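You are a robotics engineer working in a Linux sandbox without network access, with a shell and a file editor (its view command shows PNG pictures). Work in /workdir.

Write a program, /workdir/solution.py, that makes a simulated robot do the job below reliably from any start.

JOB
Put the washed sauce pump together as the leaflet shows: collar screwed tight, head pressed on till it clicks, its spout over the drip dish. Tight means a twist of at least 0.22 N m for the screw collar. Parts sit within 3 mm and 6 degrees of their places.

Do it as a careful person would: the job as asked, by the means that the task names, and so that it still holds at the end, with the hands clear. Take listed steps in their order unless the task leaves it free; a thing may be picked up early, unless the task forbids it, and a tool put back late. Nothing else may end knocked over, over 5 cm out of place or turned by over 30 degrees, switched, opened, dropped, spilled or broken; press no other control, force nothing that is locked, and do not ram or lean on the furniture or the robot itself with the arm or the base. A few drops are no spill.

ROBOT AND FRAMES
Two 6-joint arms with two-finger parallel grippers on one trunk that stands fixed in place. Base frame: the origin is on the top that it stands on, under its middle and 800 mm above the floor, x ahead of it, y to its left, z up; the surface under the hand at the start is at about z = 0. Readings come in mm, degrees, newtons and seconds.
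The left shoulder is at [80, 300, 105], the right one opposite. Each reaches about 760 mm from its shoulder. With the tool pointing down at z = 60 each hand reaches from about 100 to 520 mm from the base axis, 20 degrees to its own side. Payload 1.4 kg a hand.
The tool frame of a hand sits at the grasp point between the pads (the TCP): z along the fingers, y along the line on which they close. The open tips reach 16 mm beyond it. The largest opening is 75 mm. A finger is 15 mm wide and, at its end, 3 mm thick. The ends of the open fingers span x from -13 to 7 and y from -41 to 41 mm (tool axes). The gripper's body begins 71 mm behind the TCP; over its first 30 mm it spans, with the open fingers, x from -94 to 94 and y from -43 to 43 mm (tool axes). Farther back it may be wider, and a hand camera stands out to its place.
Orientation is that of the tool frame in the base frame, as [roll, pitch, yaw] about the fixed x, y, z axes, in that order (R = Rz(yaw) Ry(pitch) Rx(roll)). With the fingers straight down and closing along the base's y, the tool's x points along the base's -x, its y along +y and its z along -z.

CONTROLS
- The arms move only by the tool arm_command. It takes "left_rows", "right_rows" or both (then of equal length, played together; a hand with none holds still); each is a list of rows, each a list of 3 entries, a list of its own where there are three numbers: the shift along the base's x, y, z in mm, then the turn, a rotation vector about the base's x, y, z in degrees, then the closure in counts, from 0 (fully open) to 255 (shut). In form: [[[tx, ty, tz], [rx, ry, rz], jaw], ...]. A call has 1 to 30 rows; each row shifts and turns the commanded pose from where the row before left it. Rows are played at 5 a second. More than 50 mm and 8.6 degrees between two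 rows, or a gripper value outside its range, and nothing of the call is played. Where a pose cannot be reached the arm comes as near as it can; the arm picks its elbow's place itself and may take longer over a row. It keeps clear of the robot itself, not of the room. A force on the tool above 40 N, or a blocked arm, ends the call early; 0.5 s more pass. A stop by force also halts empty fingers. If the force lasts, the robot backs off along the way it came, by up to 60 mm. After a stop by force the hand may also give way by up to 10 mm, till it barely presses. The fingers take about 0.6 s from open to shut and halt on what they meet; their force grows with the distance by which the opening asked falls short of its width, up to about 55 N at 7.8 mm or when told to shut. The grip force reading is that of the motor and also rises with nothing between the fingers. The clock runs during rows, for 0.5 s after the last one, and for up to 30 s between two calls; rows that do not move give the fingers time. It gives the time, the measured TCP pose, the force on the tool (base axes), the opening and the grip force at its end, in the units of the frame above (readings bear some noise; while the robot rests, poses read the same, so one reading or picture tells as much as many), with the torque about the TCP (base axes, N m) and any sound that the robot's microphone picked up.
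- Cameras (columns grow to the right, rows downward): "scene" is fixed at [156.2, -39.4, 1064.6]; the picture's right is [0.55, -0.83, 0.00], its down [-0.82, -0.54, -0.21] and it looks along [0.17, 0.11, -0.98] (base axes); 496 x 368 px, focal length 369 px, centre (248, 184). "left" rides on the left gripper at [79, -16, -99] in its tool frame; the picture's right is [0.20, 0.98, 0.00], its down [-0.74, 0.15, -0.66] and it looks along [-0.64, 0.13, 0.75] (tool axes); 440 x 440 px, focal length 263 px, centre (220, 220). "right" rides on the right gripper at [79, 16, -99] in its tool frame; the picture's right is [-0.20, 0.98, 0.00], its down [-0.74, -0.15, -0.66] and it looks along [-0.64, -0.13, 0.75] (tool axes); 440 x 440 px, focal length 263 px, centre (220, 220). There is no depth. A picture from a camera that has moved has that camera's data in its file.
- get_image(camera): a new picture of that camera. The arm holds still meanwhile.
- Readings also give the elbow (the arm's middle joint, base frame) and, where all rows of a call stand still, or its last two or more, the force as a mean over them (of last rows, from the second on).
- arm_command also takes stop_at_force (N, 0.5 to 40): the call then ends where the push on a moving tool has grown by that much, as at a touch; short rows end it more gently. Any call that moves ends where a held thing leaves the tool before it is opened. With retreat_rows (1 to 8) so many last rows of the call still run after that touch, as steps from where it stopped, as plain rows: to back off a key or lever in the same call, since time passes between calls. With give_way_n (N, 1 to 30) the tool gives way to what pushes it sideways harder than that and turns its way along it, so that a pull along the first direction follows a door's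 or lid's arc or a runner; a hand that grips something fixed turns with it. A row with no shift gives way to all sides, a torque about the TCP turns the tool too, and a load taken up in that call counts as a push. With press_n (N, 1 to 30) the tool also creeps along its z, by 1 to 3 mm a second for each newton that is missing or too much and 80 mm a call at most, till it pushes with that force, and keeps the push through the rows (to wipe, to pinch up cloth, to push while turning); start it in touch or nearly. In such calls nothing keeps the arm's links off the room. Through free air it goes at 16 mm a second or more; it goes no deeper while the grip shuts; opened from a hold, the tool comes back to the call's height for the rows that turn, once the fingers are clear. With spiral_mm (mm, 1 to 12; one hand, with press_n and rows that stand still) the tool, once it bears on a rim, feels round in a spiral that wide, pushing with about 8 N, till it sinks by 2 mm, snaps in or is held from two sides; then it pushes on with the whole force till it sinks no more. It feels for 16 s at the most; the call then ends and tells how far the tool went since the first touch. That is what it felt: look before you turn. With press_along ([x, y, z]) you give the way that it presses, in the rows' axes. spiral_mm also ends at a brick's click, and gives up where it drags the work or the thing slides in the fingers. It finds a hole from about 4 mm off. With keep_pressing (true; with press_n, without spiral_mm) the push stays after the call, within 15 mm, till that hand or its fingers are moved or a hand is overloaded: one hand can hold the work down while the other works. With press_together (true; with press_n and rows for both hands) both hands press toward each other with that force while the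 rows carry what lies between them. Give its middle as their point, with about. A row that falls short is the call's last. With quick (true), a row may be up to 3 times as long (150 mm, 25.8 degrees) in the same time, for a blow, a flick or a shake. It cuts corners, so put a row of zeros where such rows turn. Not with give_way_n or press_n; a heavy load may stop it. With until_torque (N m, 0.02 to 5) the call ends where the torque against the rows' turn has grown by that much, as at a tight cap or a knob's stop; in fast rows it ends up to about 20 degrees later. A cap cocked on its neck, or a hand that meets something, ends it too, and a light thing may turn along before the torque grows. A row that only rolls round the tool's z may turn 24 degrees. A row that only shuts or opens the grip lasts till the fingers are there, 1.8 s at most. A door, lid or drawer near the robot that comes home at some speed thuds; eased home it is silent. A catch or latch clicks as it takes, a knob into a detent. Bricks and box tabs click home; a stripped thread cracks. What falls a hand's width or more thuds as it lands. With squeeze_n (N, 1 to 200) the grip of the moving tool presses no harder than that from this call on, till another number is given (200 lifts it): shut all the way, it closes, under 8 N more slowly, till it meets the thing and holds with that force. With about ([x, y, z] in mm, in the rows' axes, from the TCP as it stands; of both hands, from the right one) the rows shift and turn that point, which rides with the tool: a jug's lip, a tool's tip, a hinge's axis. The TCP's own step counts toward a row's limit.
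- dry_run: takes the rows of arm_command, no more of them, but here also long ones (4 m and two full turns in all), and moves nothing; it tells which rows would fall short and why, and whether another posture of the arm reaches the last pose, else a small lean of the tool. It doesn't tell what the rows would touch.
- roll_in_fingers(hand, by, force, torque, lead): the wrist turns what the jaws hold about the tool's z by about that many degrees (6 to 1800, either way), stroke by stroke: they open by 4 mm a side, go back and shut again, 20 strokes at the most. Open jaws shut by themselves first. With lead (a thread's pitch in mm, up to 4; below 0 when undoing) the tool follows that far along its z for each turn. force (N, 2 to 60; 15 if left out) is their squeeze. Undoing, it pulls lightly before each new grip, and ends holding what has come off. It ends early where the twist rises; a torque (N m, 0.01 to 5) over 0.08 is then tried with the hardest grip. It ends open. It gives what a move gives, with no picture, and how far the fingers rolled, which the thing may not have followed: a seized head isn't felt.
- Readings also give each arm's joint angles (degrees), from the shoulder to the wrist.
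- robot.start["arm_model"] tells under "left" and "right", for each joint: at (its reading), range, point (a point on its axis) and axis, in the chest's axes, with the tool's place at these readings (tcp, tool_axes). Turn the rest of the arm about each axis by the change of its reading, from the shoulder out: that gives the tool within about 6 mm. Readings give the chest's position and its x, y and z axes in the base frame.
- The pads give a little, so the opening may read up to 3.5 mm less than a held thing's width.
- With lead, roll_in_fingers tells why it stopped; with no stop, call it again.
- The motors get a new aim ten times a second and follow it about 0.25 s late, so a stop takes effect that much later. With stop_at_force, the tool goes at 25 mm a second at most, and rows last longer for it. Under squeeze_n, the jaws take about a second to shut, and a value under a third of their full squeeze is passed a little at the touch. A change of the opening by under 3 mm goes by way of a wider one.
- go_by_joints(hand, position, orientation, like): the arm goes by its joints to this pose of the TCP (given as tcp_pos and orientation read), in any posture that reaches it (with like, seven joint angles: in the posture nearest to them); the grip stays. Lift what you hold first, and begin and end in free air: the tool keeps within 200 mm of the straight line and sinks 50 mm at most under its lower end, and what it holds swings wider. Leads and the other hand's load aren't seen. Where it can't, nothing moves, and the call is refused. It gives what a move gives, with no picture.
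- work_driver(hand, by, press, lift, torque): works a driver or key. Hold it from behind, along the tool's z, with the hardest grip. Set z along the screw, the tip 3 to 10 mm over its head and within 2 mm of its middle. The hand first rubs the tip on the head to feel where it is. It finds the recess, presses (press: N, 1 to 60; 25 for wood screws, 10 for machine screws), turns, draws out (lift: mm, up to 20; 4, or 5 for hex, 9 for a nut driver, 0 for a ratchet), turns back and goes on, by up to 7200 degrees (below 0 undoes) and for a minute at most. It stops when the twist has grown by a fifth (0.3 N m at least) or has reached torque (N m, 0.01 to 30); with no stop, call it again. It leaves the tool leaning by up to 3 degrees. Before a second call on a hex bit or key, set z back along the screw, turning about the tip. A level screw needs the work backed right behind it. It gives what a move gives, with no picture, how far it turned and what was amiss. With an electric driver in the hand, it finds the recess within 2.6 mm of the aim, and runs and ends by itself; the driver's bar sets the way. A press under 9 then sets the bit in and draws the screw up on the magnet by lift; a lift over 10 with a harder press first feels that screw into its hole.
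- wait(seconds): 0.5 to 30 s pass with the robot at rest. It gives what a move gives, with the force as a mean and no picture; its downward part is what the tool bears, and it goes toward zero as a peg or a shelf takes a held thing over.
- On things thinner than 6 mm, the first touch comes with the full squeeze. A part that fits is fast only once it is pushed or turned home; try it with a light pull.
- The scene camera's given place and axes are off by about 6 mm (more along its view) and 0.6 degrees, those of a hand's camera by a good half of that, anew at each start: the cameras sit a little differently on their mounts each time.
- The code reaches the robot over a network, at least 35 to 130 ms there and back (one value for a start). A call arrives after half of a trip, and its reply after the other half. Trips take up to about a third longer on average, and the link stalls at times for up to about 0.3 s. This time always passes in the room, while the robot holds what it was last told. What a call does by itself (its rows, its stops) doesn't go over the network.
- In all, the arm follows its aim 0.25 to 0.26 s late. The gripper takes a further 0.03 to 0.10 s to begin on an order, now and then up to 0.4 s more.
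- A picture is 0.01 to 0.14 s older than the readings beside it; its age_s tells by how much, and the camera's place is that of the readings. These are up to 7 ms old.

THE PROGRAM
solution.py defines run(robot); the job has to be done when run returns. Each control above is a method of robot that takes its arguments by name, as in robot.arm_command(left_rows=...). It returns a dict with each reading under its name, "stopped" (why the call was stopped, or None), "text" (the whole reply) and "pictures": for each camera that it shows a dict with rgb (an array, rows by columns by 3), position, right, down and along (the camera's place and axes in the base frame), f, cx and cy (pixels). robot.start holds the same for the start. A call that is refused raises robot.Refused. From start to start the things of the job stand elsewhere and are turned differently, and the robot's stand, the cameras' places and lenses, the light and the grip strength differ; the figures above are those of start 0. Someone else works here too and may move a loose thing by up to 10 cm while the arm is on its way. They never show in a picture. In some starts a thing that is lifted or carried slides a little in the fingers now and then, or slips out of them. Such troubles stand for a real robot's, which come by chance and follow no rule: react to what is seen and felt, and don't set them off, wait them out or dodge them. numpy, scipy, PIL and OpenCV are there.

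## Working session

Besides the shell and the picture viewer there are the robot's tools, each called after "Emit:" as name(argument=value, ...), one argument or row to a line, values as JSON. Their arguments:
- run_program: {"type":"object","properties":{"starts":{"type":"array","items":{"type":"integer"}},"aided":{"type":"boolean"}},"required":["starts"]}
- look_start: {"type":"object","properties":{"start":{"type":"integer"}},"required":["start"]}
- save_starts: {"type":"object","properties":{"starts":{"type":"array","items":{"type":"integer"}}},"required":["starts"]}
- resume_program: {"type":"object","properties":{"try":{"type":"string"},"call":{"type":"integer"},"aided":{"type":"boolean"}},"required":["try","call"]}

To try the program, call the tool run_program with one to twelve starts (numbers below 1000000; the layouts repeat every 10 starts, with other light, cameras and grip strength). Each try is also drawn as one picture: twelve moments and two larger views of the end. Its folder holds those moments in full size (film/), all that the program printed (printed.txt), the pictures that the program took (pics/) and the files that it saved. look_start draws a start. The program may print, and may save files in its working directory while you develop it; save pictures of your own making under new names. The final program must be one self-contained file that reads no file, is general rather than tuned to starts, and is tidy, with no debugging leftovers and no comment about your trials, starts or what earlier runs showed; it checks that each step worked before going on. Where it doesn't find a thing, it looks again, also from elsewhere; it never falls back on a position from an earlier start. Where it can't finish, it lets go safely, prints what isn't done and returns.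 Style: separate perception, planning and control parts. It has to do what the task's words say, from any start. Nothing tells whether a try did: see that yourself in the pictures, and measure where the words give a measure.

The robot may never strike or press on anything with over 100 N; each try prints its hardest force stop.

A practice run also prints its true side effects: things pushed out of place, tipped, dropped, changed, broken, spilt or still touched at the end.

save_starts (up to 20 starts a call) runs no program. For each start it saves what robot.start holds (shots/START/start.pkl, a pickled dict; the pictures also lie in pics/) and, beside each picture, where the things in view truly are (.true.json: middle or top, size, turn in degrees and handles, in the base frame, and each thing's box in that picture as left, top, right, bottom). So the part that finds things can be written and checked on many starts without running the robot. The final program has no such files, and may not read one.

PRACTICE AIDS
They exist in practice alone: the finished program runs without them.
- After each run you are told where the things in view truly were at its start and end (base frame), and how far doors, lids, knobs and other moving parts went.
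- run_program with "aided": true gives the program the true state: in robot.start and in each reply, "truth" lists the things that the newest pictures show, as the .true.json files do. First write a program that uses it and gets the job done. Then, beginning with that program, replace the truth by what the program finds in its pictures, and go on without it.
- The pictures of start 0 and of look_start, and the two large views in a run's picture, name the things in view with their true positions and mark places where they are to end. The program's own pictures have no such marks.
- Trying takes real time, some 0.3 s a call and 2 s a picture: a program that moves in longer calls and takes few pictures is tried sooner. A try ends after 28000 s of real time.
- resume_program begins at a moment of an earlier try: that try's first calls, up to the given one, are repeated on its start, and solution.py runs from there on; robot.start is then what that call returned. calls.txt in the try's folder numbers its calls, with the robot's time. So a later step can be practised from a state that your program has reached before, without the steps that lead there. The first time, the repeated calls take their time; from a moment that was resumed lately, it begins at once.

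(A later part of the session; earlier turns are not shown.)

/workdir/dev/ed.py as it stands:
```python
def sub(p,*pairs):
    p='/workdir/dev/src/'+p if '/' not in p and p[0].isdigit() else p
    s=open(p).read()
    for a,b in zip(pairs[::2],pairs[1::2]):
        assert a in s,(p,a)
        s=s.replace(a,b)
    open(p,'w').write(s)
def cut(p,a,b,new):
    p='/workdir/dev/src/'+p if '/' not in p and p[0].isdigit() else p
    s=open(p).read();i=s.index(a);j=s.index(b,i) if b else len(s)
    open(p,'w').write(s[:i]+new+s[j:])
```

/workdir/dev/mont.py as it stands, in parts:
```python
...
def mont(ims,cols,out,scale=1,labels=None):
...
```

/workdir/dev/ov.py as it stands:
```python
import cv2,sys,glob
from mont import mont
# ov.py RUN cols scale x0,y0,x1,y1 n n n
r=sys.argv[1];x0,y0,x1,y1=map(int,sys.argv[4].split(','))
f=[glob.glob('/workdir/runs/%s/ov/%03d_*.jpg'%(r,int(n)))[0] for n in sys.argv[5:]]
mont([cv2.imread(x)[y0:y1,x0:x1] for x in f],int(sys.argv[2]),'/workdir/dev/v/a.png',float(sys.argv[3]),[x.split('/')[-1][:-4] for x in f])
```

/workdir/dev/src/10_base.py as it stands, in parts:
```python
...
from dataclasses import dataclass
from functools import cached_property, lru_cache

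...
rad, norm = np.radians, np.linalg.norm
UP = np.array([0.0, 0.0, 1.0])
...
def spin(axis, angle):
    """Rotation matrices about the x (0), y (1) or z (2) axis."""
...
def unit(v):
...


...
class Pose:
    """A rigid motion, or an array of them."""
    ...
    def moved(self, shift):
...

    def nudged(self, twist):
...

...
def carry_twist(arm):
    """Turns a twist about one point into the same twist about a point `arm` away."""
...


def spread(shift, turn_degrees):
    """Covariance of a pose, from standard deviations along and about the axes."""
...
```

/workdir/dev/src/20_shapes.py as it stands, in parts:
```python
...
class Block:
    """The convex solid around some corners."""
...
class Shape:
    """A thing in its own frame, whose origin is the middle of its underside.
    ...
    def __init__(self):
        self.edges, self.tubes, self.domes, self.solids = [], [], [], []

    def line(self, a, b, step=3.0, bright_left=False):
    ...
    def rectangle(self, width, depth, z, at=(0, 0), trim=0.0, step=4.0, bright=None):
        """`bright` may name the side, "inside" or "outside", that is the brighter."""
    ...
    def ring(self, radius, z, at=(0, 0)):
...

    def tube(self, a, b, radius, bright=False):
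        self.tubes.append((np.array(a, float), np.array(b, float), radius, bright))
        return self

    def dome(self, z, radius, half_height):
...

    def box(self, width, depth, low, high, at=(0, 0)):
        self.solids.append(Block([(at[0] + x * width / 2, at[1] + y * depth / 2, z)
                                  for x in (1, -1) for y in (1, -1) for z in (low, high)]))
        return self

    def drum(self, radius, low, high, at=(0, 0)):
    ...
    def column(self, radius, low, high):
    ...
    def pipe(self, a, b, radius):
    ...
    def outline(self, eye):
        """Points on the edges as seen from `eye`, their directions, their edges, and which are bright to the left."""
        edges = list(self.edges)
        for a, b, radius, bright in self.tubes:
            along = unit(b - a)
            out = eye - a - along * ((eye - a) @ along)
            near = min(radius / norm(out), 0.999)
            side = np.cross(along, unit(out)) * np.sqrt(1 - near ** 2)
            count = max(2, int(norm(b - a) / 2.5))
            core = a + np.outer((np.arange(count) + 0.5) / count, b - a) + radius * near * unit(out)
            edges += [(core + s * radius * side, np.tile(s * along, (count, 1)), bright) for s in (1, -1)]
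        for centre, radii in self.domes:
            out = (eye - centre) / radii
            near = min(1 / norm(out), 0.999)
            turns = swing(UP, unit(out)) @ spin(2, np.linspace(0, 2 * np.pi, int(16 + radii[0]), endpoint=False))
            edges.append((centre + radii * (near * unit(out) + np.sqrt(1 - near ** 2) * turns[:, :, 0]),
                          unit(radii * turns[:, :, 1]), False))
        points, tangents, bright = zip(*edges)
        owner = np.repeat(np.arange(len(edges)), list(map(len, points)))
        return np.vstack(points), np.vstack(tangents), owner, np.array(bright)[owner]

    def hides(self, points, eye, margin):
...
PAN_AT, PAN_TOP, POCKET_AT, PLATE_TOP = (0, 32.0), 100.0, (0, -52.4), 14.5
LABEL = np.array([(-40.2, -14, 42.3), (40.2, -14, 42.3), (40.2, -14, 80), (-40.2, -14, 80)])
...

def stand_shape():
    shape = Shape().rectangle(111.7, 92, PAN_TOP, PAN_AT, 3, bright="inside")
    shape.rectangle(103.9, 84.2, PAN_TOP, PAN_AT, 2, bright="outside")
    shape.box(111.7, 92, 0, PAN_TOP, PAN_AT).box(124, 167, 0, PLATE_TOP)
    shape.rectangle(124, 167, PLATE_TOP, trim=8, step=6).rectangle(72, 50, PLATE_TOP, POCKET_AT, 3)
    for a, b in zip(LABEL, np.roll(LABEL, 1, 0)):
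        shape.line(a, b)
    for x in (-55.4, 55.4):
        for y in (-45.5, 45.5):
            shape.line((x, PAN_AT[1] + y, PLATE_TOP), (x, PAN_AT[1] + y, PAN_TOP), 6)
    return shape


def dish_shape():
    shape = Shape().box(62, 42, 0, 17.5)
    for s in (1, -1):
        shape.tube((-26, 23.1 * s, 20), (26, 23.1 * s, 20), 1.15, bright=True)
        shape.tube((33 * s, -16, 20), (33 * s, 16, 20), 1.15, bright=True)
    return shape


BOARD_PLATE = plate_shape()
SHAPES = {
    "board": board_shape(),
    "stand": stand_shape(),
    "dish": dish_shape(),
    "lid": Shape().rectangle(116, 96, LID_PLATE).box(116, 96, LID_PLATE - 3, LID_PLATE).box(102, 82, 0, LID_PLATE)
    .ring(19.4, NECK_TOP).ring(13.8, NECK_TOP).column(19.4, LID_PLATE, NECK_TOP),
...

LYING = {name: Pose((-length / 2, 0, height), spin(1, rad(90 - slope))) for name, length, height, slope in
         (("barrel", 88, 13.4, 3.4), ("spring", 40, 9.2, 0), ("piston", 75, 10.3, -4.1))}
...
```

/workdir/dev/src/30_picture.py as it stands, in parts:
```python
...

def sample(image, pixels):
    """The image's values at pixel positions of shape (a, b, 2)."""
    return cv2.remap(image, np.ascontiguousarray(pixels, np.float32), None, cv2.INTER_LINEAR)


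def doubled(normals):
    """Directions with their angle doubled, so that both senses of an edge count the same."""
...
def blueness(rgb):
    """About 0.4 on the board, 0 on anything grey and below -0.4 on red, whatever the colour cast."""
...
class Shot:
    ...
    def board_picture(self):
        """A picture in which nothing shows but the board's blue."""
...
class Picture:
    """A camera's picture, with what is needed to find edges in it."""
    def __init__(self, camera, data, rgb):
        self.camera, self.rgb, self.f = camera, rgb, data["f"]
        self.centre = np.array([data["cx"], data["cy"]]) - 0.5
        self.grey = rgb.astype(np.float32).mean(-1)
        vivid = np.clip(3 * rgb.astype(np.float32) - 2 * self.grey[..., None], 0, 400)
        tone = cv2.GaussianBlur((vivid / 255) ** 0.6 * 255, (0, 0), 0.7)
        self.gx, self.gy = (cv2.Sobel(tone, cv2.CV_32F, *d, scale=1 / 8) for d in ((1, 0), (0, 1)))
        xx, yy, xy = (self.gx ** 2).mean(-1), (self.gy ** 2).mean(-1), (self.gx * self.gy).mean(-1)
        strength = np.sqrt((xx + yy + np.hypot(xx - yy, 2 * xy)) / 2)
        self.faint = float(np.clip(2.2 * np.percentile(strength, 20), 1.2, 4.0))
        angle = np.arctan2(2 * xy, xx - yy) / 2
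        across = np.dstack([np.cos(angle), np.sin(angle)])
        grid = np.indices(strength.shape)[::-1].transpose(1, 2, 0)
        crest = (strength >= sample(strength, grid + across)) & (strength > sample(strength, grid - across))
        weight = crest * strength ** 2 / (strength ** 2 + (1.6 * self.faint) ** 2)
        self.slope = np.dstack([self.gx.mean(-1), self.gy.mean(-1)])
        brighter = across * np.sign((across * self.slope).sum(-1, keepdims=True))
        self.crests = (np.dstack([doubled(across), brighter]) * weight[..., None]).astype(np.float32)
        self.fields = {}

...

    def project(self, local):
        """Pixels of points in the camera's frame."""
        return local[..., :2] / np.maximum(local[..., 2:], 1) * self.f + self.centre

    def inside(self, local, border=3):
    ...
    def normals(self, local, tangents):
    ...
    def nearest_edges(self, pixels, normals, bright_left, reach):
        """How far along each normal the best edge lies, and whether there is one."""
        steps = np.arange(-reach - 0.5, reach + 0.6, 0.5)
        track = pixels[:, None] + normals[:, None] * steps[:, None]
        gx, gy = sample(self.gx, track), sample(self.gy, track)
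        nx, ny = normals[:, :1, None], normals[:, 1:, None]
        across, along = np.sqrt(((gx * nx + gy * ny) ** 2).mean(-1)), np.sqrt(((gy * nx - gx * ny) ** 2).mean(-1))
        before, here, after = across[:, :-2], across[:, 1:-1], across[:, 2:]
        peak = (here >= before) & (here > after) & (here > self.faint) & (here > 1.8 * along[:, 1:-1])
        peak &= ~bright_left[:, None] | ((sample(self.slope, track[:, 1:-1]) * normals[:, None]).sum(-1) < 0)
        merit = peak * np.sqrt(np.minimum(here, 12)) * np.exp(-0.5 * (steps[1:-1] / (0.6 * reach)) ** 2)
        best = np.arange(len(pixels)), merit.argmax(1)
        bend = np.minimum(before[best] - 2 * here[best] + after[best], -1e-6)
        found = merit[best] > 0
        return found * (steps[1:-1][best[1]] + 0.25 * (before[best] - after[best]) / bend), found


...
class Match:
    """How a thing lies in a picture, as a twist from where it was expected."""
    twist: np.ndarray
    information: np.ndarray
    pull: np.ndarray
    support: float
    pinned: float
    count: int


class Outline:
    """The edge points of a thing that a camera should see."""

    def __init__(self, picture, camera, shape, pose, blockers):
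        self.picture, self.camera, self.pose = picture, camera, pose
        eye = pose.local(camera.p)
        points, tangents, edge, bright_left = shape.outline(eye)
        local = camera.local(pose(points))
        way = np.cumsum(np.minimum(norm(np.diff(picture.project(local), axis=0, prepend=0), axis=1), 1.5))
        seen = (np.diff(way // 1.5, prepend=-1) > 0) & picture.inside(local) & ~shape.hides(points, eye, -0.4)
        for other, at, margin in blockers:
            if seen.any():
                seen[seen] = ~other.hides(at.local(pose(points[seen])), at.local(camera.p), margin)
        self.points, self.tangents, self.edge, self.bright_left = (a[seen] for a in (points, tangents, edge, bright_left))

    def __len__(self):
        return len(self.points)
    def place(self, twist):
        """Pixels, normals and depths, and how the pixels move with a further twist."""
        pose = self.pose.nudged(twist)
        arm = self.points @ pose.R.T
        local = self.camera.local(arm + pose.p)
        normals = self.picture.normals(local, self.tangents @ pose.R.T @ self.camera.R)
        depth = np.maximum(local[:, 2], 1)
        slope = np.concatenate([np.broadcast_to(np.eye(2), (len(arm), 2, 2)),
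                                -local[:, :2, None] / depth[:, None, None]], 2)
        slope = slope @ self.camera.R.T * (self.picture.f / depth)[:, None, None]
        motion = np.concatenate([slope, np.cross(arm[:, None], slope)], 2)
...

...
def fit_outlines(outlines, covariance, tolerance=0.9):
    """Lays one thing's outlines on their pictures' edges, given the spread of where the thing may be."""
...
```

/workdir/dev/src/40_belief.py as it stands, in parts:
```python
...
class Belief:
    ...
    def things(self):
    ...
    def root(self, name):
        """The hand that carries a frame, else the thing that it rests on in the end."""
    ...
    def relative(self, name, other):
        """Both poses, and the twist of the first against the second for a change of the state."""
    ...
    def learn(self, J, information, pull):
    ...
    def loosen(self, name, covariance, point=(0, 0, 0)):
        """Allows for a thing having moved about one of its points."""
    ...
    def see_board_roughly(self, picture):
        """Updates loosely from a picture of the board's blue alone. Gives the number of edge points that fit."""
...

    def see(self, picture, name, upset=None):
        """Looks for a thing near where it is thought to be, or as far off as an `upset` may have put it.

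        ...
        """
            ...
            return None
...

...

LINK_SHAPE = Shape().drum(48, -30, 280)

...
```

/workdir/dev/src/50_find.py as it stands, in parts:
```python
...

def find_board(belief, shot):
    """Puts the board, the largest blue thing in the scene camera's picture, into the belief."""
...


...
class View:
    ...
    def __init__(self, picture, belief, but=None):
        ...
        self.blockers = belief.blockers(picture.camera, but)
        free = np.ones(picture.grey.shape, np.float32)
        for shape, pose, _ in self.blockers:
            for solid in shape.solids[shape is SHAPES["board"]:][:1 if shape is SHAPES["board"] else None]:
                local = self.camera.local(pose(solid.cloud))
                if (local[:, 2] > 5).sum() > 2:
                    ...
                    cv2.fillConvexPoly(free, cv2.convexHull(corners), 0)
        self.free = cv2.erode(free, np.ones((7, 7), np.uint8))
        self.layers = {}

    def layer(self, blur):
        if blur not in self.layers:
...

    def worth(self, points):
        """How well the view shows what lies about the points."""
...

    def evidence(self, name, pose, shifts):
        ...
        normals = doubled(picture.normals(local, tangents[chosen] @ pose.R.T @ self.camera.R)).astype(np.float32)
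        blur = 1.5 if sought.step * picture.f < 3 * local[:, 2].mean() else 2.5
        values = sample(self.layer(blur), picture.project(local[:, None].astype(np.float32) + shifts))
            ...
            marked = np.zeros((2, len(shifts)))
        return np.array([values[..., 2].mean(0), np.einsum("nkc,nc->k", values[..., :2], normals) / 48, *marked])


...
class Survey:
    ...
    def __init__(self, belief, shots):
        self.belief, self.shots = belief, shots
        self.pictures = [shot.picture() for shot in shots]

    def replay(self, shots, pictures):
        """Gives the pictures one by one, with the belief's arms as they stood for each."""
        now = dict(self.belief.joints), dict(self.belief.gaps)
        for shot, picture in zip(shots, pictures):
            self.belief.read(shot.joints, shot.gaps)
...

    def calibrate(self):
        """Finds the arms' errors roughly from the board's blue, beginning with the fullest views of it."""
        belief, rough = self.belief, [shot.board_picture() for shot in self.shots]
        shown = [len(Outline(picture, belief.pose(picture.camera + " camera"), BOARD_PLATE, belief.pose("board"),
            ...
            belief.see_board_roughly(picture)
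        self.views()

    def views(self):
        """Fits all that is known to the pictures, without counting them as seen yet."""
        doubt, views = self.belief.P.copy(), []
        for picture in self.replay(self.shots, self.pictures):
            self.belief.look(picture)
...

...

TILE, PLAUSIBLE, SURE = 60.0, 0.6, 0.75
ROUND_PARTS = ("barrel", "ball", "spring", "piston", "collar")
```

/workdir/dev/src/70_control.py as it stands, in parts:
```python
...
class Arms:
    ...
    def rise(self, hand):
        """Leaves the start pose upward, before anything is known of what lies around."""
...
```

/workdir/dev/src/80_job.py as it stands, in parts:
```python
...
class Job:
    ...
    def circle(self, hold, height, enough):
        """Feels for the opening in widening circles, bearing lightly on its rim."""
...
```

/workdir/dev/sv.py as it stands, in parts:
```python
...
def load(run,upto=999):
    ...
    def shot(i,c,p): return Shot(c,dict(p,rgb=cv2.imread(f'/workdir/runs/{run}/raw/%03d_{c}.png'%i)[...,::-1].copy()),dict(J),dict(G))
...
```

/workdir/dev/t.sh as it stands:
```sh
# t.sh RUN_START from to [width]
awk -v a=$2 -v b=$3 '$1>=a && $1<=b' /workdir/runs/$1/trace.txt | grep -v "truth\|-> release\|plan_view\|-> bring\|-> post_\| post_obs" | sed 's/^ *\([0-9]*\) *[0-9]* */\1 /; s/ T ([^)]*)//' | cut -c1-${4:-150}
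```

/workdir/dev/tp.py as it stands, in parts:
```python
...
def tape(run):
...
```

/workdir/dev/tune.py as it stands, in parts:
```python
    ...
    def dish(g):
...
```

View /workdir/dev/v/a.png

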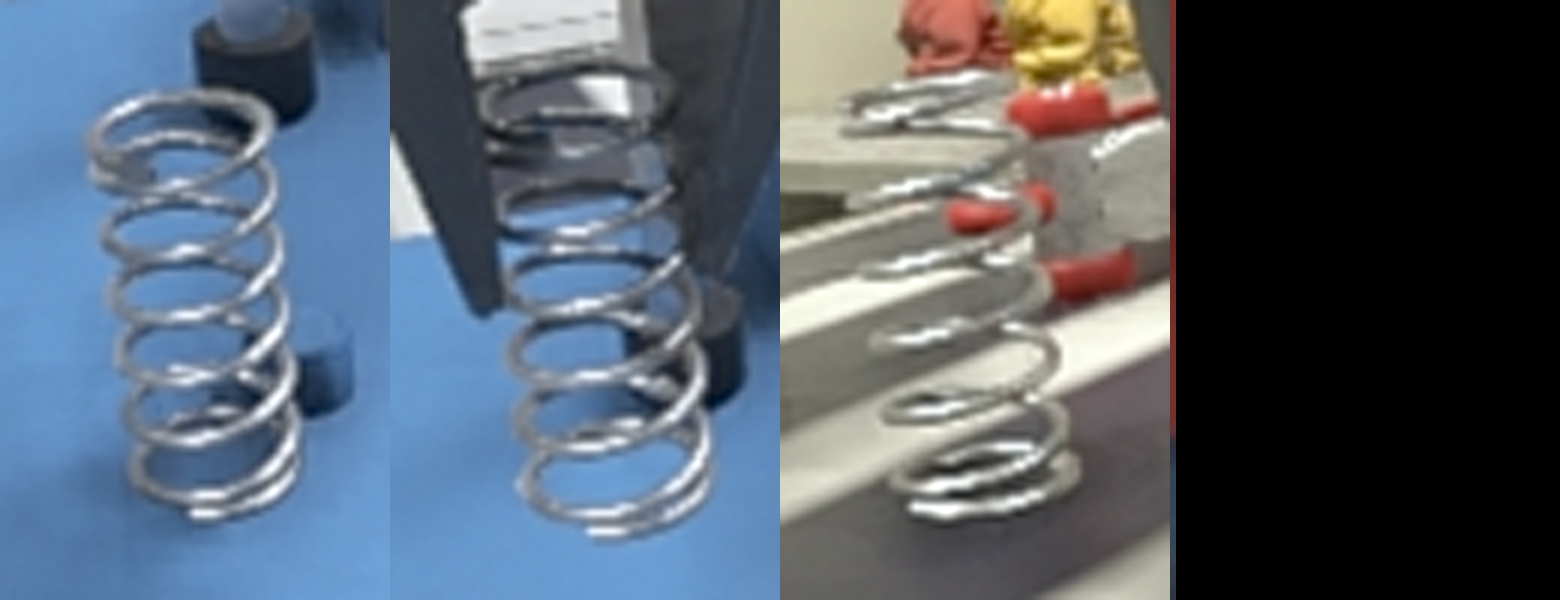

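```bash
cd /workdir/dev
cp -r src src_010; python3 - <<'E'
from ed import *
sub('20_shapes.py',
'self.edges, self.tubes, self.domes, self.solids = [], [], [], []','self.edges, self.tubes, self.domes, self.wires, self.solids = [], [], [], [], []',
'''    def tube(self, a, b, radius, bright=False):
        self.tubes.append((np.array(a, float), np.array(b, float), radius, bright))
        return self
''','''    def tube(self, a, b, radius, flare=0.0, bright=False):
        """`flare` is what the radius gains per mm."""
        self.tubes.append((np.array(a, float), np.array(b, float), radius, flare, bright))
        return self

    def wire(self, path, radius):
        self.wires.append((path, unit(np.gradient(path, axis=0)), radius))
        return self
''',
'''    def box(self, width, depth, low, high, at=(0, 0)):
        self.solids.append(Block([(at[0] + x * width / 2, at[1] + y * depth / 2, z)
                                  for x in (1, -1) for y in (1, -1) for z in (low, high)]))
''','''    def box(self, width, depth, low, high, at=(0, 0), chamfer=0.0):
        self.solids.append(Block([(at[0] + x * (width / 2 - cut), at[1] + y * (depth / 2 - chamfer + cut), z)
                                  for x in (1, -1) for y in (1, -1) for z in (low, high) for cut in {0, chamfer}]))
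''')
cut('20_shapes.py','        edges = list(self.edges)','        for centre, radii in self.domes','''        edges = [(points, tangents, bright and unit(eye - points[0])[2] > 0.5) for points, tangents, bright in self.edges]
        for a, b, radius, flare, bright in self.tubes:
            along, count = unit(b - a), max(2, int(norm(b - a) * np.hypot(1, flare) / 2.5))
            out = eye - a - along * ((eye - a) @ along)
            near = (radius + flare * (eye - a) @ along) / norm(out)
            way = (np.arange(count)[:, None] + 0.5) / count * norm(b - a)
            for s in (1, -1) * int(abs(near) < 1):
                side = near * unit(out) + s * np.sqrt(1 - near ** 2) * np.cross(along, unit(out))
                edges.append((a + way * along + (radius + flare * way) * side,
                              np.tile(s * unit(along + flare * side), (count, 1)), bright))
        for path, along, radius in self.wires:
            edges += [(path + s * radius * unit(np.cross(along, eye - path)), along, False) for s in (1, -1)]
''')
cut('20_shapes.py','def stand_shape','def dish_shape','''def stand_shape():
    shape = Shape().rectangle(111.7, 92, PAN_TOP, PAN_AT, 4, bright="inside")
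    shape.rectangle(103.9, 84.2, PAN_TOP, PAN_AT, 2, bright="outside")
    shape.box(111.7, 92, 0, PAN_TOP, PAN_AT, 4).box(124, 167, 0, PLATE_TOP)
    shape.rectangle(124, 167, PLATE_TOP, trim=8, step=6).rectangle(72, 50, PLATE_TOP, POCKET_AT, 3)
    for a, b in zip(LABEL, np.roll(LABEL, 1, 0)):
        shape.line(a, b)
    for x in (-51.85, 51.85):
        for y in (PAN_AT[1] - 42, PAN_AT[1] + 42):
            shape.tube((x, y, PLATE_TOP), (x, y, PAN_TOP), 4)
    return shape


def coil_shape(phase):
    """The spring's wire, which shows from near by."""
    windings = np.linspace(0, 7, 130)
    heights = np.interp(windings, (0, 1, 6, 7), (0.8, 2.5, 37.5, 39.2))
    return Shape().wire(8.4 * spin(2, phase + 2 * np.pi * windings)[:, :, 0] + np.outer(heights, UP), 0.85)


''')
sub('20_shapes.py','''LYING = {name''','''CLOSE_UPS = {"spring": [coil_shape(phase) for phase in rad(np.arange(0, 360, 30))]}
LYING = {name''')

sub('30_picture.py',
'''def sample(image, pixels):
    """The image's values at pixel positions of shape (a, b, 2)."""
    return cv2.remap(image, np.ascontiguousarray(pixels, np.float32), None, cv2.INTER_LINEAR)
''','''PACKING = np.float32(200)


def packed(image):
    """The image in half the memory."""
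    return np.round(image * PACKING).astype(np.int16)


def sample(image, pixels):
    """The values of an image, packed or not, at pixel positions of shape (a, b, 2)."""
    values = cv2.remap(image, np.ascontiguousarray(pixels, np.float32), None, cv2.INTER_LINEAR)
    return values / PACKING if image.dtype == np.int16 else values
''',
'from functools','from functools') if False else None
sub('30_picture.py',
'''def sample(image, pixels):
    """The image's values at pixel positions of shape (a, b, 2)."""
    return cv2.remap(image, np.ascontiguousarray(pixels, np.float32), None, cv2.INTER_LINEAR)
''','''PACKING = np.float32(200)


def packed(image):
    """The image in half the memory."""
    return np.round(image * PACKING).astype(np.int16)


def sample(image, pixels):
    """The values of an image, packed or not, at pixel positions of shape (a, b, 2)."""
    values = cv2.remap(image, np.ascontiguousarray(pixels, np.float32), None, cv2.INTER_LINEAR)
    return values / PACKING if image.dtype == np.int16 else values
''')
cut('30_picture.py','        self.grey = rgb','    def project(','''        vivid = np.clip(3 * rgb.astype(np.float32) - 2 * rgb.mean(-1, np.float32, keepdims=True), 0, 400)
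        tone = cv2.GaussianBlur((vivid / 255) ** 0.6 * 255, (0, 0), 0.7)
        gx, gy = (cv2.Sobel(tone, cv2.CV_32F, *d, scale=1 / 8) for d in ((1, 0), (0, 1)))
        xx, yy, xy = (gx ** 2).mean(-1), (gy ** 2).mean(-1), (gx * gy).mean(-1)
        strength = np.sqrt((xx + yy + np.hypot(xx - yy, 2 * xy)) / 2)
        self.faint = float(np.clip(2.2 * np.percentile(strength, 20), 1.2, 4.0))
        angle = np.arctan2(2 * xy, xx - yy) / 2
        across = np.dstack([np.cos(angle), np.sin(angle)])
        grid = np.indices(strength.shape, np.float32)[::-1].transpose(1, 2, 0)
        crest = (strength >= sample(strength, grid + across)) & (strength > sample(strength, grid - across))
        weight = crest * strength ** 2 / (strength ** 2 + (1.6 * self.faint) ** 2)
        brighter = across * np.sign(across[..., 0] * gx.sum(-1) + across[..., 1] * gy.sum(-1))[..., None]
        self.gx, self.gy = packed(gx), packed(gy)
        self.crests = packed(np.dstack([doubled(across), brighter]) * weight[..., None])

    def likeness(self, look):
        """How much each pixel has of one of the looks that tell the things apart, from 0 to 1."""
        blue, grey = blueness(self.rgb), self.rgb.mean(-1, np.float32)
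        light, plain = grey / np.percentile(grey, 95), np.clip(2 - np.abs(blue) / 0.13, 0, 1)
        glint = cv2.morphologyEx(light, cv2.MORPH_TOPHAT, np.ones((5, 5), np.uint8))
        return {"plain": plain, "red": np.clip(-blue / 0.25 - 1, 0, 1),
                "dark": plain * np.clip(3 - light / 0.2, 0, 1), "white": plain * np.clip(light / 0.2 - 2, 0, 1),
                "glinting": np.clip(cv2.GaussianBlur(glint * plain, (0, 0), 1.8) / 0.07, 0, 1)}[look]

    @lru_cache(maxsize=6)
    def field(self, blur):
        """Thin edges, as doubled directions and as directions to their brighter side, smeared to peak at about 1."""
        return cv2.GaussianBlur(self.crests * np.float32(2.4 * blur / PACKING), (0, 0), blur)

''')
sub('30_picture.py',
'''        across, along = np.sqrt(((gx * nx + gy * ny) ** 2).mean(-1)), np.sqrt(((gy * nx - gx * ny) ** 2).mean(-1))
''','''        rise = gx * nx + gy * ny
        across, along = np.sqrt((rise ** 2).mean(-1)), np.sqrt(((gy * nx - gx * ny) ** 2).mean(-1))
''',
'((sample(self.slope, track[:, 1:-1]) * normals[:, None]).sum(-1) < 0)','(rise[:, 1:-1].sum(-1) < 0)')
cut('30_picture.py','class Outline','        way = np.cumsum','''class Outline:
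    """The edge points of a thing that a camera should see. Twists turn them about `pivot`, else about its origin."""

    def __init__(self, picture, camera, shape, pose, blockers, pivot=None):
        self.picture, self.camera, self.pivot = picture, camera, pose.p if pivot is None else pivot
        eye = pose.local(camera.p)
        points, tangents, edge, bright_left = shape.outline(eye)
        local = camera.local(pose(points))
''')
sub('30_picture.py',
'''        self.points, self.tangents, self.edge, self.bright_left = (a[seen] for a in (points, tangents, edge, bright_left))
''','''        self.points, self.tangents = pose(points[seen]) - self.pivot, tangents[seen] @ pose.R.T
        self.edge, self.bright_left = edge[seen], bright_left[seen]
''',
'''        pose = self.pose.nudged(twist)
''','''        pose = Pose(self.pivot).nudged(twist)
''',
'''    pinned: float
    count: int
''','''    pinned: float
    count: int

    def surpasses(self, support):
        """Whether more of the outline fits than chance would add to that share."""
        return self.support > support + 1.5 / self.count ** 0.8
''')
cut('40_belief.py','    def see(self','LINK_SHAPE =','''    def matches(self, picture, names, *doubts):
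        """How the things, moved as one with the first, fit the picture under each of the state's covariances.

        Gives nothing if too little of them is in view.
        """
        pose, camera, J = self.relative(names[0], picture.camera + " camera")
        shown = [name for name in names if picture.inside(camera.local(self.pose(name)(SHAPES[name].middle)), -150)]
        outlines = [Outline(picture, camera, SHAPES[name], self.pose(name), self.blockers(picture.camera, name), pose.p)
                    for name in shown]
        if sum(map(len, outlines)) < 12:
            return []
        choices = [[outline for outline in outlines if len(outline)]]
        if names[0] in CLOSE_UPS and norm(pose.p - camera.p) < 200:
            blockers = self.blockers(picture.camera, names[0])
            choices = [[Outline(picture, camera, shape, pose, blockers)] for shape in CLOSE_UPS[names[0]]]
        return [max((fit_outlines(outlines, J @ P @ J.T) for outlines in choices), key=lambda match: match.support)
                for P in doubts]

    def follow(self, picture, name, upset):
        """Takes it that a thing has been upset, with all that rests on it, if the picture clearly speaks for that."""
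        upset_belief = copy.deepcopy(self)
        upset_belief.loosen(name, *upset)
        names = [name] + [thing for thing in self.things() if thing != name and self.root(thing) == name]
        with suppress(ValueError):
            match, rival = self.matches(picture, names, self.P, upset_belief.P)
            if rival.surpasses(max(match.support + 0.1, 0.6)) and rival.pinned > 2.5:
                self.P = upset_belief.P
                self.learn(self.relative(name, picture.camera + " camera")[2], rival.information / 4, rival.pull / 4)

    def see(self, picture, name):
        """Updates from how a thing lies in the picture, near where it is thought to be.

        Gives the match, False if the thing is not there, and None if too little of it is in view to tell.
        """
        for match in self.matches(picture, [name], self.P):
            if not match.surpasses(0.5):
                return False
            if match.pinned > 2.5:
                self.learn(self.relative(name, picture.camera + " camera")[2], match.information, match.pull)
                return match
        return None

    def look(self, picture, upsets=None):
        """Updates from a picture, the big things first. `upsets` tells how some of them may have been moved."""
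        for name, upset in (upsets or {}).items():
            self.follow(picture, name, upset)
        return {name: self.see(picture, name) for name in sorted(self.things(), key=lambda name: -SHAPES[name].extent)}


''')
sub('50_find.py',
"free = np.ones(picture.grey.shape, np.float32)","free = np.ones(picture.rgb.shape[:2], np.float32)",
'''            for solid in shape.solids[shape is SHAPES["board"]:][:1 if shape is SHAPES["board"] else None]:
''','''            for solid in shape.solids[1:2] if shape is SHAPES["board"] else shape.solids:
''',
'''        self.free = cv2.erode(free, np.ones((7, 7), np.uint8))
''','''        self.free = packed(cv2.erode(free, np.ones((7, 7), np.uint8)))
''')
cut('50_find.py','    def layer(self','    def worth','''    def layer(self, blur, look):
        """The smeared edges, the mask, and the likeness to a look where that is not masked."""
        if (blur, look) not in self.layers:
            free = self.free[..., None] / PACKING
            edges = cv2.GaussianBlur(self.picture.crests[..., :2] * free, (0, 0), blur) * (2.4 * blur / PACKING)
            edges /= np.maximum(norm(edges, axis=-1, keepdims=True), 1)
            self.layers[blur, look] = packed(np.dstack([edges, free, free * self.picture.likeness(look)[..., None]]))
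        return self.layers[blur, look]

''')
cut('50_find.py','        blur = 1.5 if sought','        return np.array([values','''        layer = self.layer(1.5 if sought.step * picture.f < 3 * local[:, 2].mean() else 2.5, sought.look)
        values = sample(layer, picture.project(local[:, None].astype(np.float32) + shifts))
        marks = sought.marks if name == "ball" else sought.marks[~shape.hides(sought.marks, eye, -0.4)]
        marked = np.zeros((2, len(shifts)))
        if len(marks):
            marked = sample(layer, picture.project(self.camera.local(pose(marks))[:, None] + shifts)).mean(0).T[2:]
''')
cut('50_find.py','        belief, rough = self.belief','        self.views()\n','''        belief = self.belief
        shown = [len(Outline(picture, belief.pose(picture.camera + " camera"), BOARD_PLATE, belief.pose("board"),
                             belief.blockers(picture.camera, "board"))) for picture in self.replay(self.pictures)]
        order = np.argsort(shown)[::-1]
        self.shots, self.pictures = ([items[i] for i in order] for items in (self.shots, self.pictures))
        for picture in self.replay(shot.board_picture() for shot in self.shots):
            belief.see_board_roughly(picture)
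''')
sub('50_find.py','def replay(self, shots, pictures):','def replay(self, pictures):','zip(shots, pictures)','zip(self.shots, pictures)','self.replay(self.shots, self.pictures)','self.replay(self.pictures)',
'''

TILE, PLAUSIBLE, SURE = 60.0, 0.6, 0.75
ROUND_PARTS = ("barrel", "ball", "spring", "piston", "collar")
''','',
'''def find_board(''','''TILE, PLAUSIBLE, SURE = 60.0, 0.6, 0.75
ROUND_PARTS = ("barrel", "ball", "spring", "piston", "collar")


def find_board(''')
E
cat > cu.py <<'E'
"""Close-up data: beliefs saved by the wrapper with their raw pictures."""
from tp import *
_T={}
def frames(run):
    if run not in _T: _T[run]=tape(run)
    for f in sorted(glob.glob(f'/workdir/runs/{run}/ov/*.pkl')):
        n,cam=os.path.basename(f)[:-4].split('_');yield int(n),cam
def belief_at(run,n,cam):
    d=pickle.load(open(f'/workdir/runs/{run}/ov/%03d_{cam}.pkl'%n,'rb'));B=object.__new__(Belief);vars(B).update(d)
    B.value={k:Pose(*v) if isinstance(v,tuple) else v for k,v in d['value'].items()};m=max(s.stop for s in B.slot.values());B.P=np.zeros((m,m));return B
def picture_at(run,n,cam):
    if run not in _T: _T[run]=tape(run)
    rgb=cv2.imread(f'/workdir/runs/{run}/raw/%03d_{cam}.png'%n)[...,::-1].copy()
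    return Picture(cam,_T[run][n][2]['pictures'][cam],rgb)
def closeups(runs,name,far=230,least=30,every=1):
    o=[]
    for run in runs:
        k=0
        for n,cam in frames(run):
            B=belief_at(run,n,cam)
            if cam=='scene' or name not in B.things(): continue
            c=B.pose(cam+' camera');p=B.pose(name);l=c.local(p(SHAPES[name].middle))
            if norm(l)>far or l[2]<30 or np.abs(l[:2]/l[2]).max()>1.0: continue
            k+=1
            if k%every: continue
            pic=picture_at(run,n,cam);bl=B.blockers(cam,name)
            if len(Outline(pic,c,SHAPES[name],p,bl))>=least: o.append(dict(id=run[-2:]+'/%d'%n,pic=pic,cam=c,pose=p,bl=bl,B=B))
    return o
def about(shape,pose,C): A=carry_twist(-pose.R@shape.middle);return A@C@A.T
def refit(v,shape,C=spread(1.5,2),mid=None):
    o=Outline(v['pic'],v['cam'],shape,v['pose'],v['bl'])
    if len(o)<8: return None
    m=fit_outlines([o],about(mid or shape,v['pose'],C));v['pose']=v['pose'].nudged(m.twist);v['sup']=m.support;return m
def crop(v,shape,size=300,name=None,pad=1.15):
    o=Outline(v['pic'],v['cam'],shape,v['pose'],v['bl']);px=o.place(np.zeros(6))[0];_,_,off,tr=o.edges(np.zeros(6),1.5)
    c=(px.min(0)+px.max(0))/2;k=size/(pad*np.ptp(px,axis=0).max()+6);M=np.array([[-k,0,size/2+k*c[0]],[0,-k,size/2+k*c[1]]])
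    im=cv2.warpAffine((255*(v['pic'].rgb[...,::-1]/255)**.7).astype(np.uint8),M,(size,size),flags=cv2.INTER_CUBIC)
    for p,g in zip(px@M[:,:2].T+M[:,2],(tr>0)&(abs(off)<.9)): cv2.circle(im,tuple(int(x*16) for x in p),18,(0,255,0) if g else (255,0,255),-1,cv2.LINE_AA,4)
    cv2.putText(im,v['id']+' %.2f'%v.get('sup',0),(3,14),0,.45,(0,255,255),1,cv2.LINE_AA);return im
R010=['010_start%d'%s for s in (23,27,28,29)]
E
cat > h1.py <<'E'
from cu import *
def head(z0=4,rn=12,z1=17,r2=17.5,z2=23.5,zd=27,h=6,rs=5,zs=21,yb=-67,ye=-82.5,ze=4):
    s=Shape().dome(zd,19.6,h).drum(17,zd-2.5,zd+2.5).column(rn,z0,z1).ring(rn,z0).tube(z1*UP,z2*UP,rn,(r2-rn)/(z2-z1))
    s.solids.append(Block([(r*np.cos(a),r*np.sin(a),z) for a in rad(np.arange(0,360,30)) for r,z in ((rn,z1),(r2,z2))]))
    return s.pipe((0,-17,zs),(0,yb+3,zs),rs).pipe((0,yb-2.5,zs-2.7),(0,ye,ze),rs)
if __name__=='__main__':
    V=closeups(R010,'head',210,45);print([v['id'] for v in V])
    V=[v for v in V if not(v['id'][:2]=='23' and int(v['id'][3:])>400)];s=head()
    for v in V:
        for _ in range(2): refit(v,s,spread(2.5,3))
    V=V[::max(1,len(V)//15)][:15]
    mont([crop(v,s,310) for v in V],5,'v/a.png')
E
rm v/a.png; python3 h1.py
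```

```text
['23/46', '23/223', '23/225', '23/230', '23/364', '23/366', '23/372', '23/375', '23/378', '23/386', '23/390', '23/406', '23/409', '23/417', '23/421', '23/429', '23/433', '23/441', '23/445', '23/457', '23/464', '23/467', '23/474', '23/478', '23/490', '23/494', '23/504', '23/508', '23/518', '27/92', '27/94', '27/100', '27/171', '27/385', '27/387', '27/393', '27/396', '27/399', '27/410', '27/414', '28/46', '28/73', '28/77', '28/148', '28/218', '29/46', '29/53', '29/59', '29/88', '29/90', '29/95', '29/184', '29/190']
```

View /workdir/dev/v/a.png

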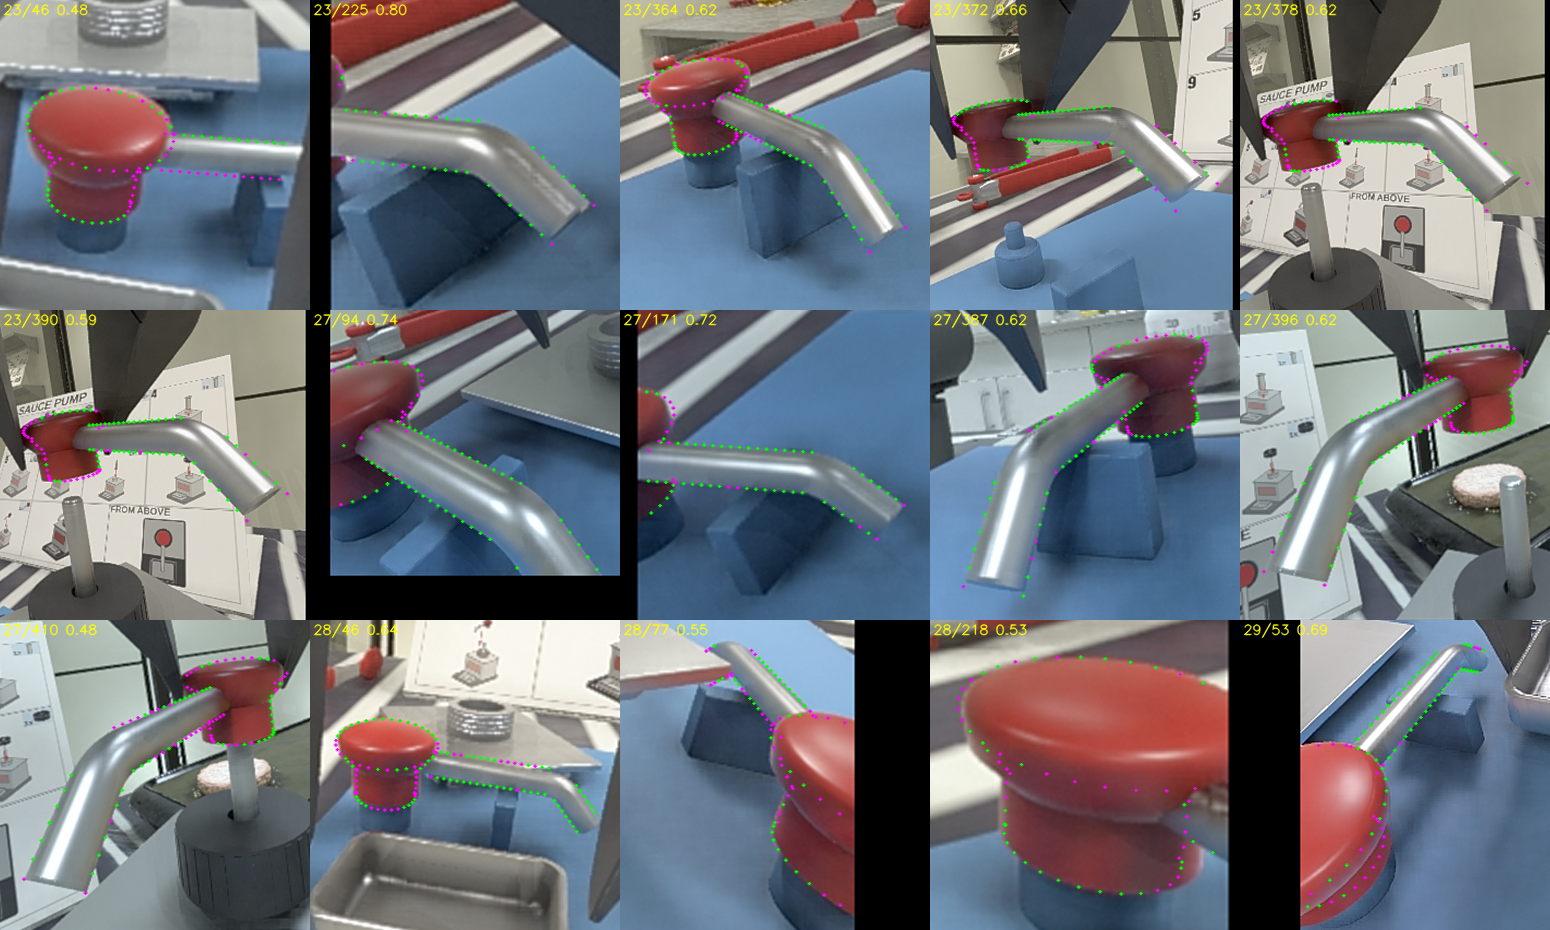

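```bash
cd /workdir; ls; wc -l dev/src/*; ls dev runs
```

```text
dev
pics
runs
shots
solution.py
start0
   206 dev/src/10_base.py
   246 dev/src/20_shapes.py
   214 dev/src/30_picture.py
   217 dev/src/40_belief.py
   250 dev/src/50_find.py
   407 dev/src/60_plan.py
   138 dev/src/70_control.py
   427 dev/src/80_job.py
  2105 total
dev:
ba.py
build.sh
crops.py
cu.py
data.py
ed.py
edge0.py
err.py
err2.py
exp1.py
exp2.py
exp3.py
exp4.py
exp5.py
exp6.py
exp_base.py
fake.py
fakeall.sh
fing.py
found_start0.pkl
found_start1.pkl
found_start10.pkl
found_start16.pkl
found_start2.pkl
found_start3.pkl
found_start4.pkl
found_start5.pkl
found_start6.pkl
found_start7.pkl
found_start8.pkl
found_start9.pkl
h1.py
k0.py
kin.py
lib.py
mk.sh
mont.py
ortho.py
ov.py
pl.py
ref_start0.pkl
ref_start1.pkl
ref_start10.pkl
ref_start16.pkl
ref_start2.pkl
ref_start3.pkl
ref_start4.pkl
ref_start5.pkl
ref_start6.pkl
ref_start7.pkl
ref_start8.pkl
ref_start9.pkl
src
src_010
stiff.py
sv.py
t.py
t.sh
t_cal.py
t_ekf.py
t_find.py
t_plan.py
t_ref.py
tab.py
tp.py
tune.py
tune2.py
util.py
v
wrap.py

runs:
002_start1
003_start8
004_start15
004_start3
004_start8
005_start8
006_start15
006_start3
007_start1
007_start2
007_start3
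007_start4
007_start5
007_start7
007_start8
007_start9
008_start8
009_start0
009_start1
009_start10
009_start16
009_start2
009_start3
009_start4
009_start5
009_start6
009_start7
009_start8
009_start9
010_start20
010_start21
010_start22
010_start23
010_start24
010_start25
010_start26
010_start27
010_start28
010_start29
```

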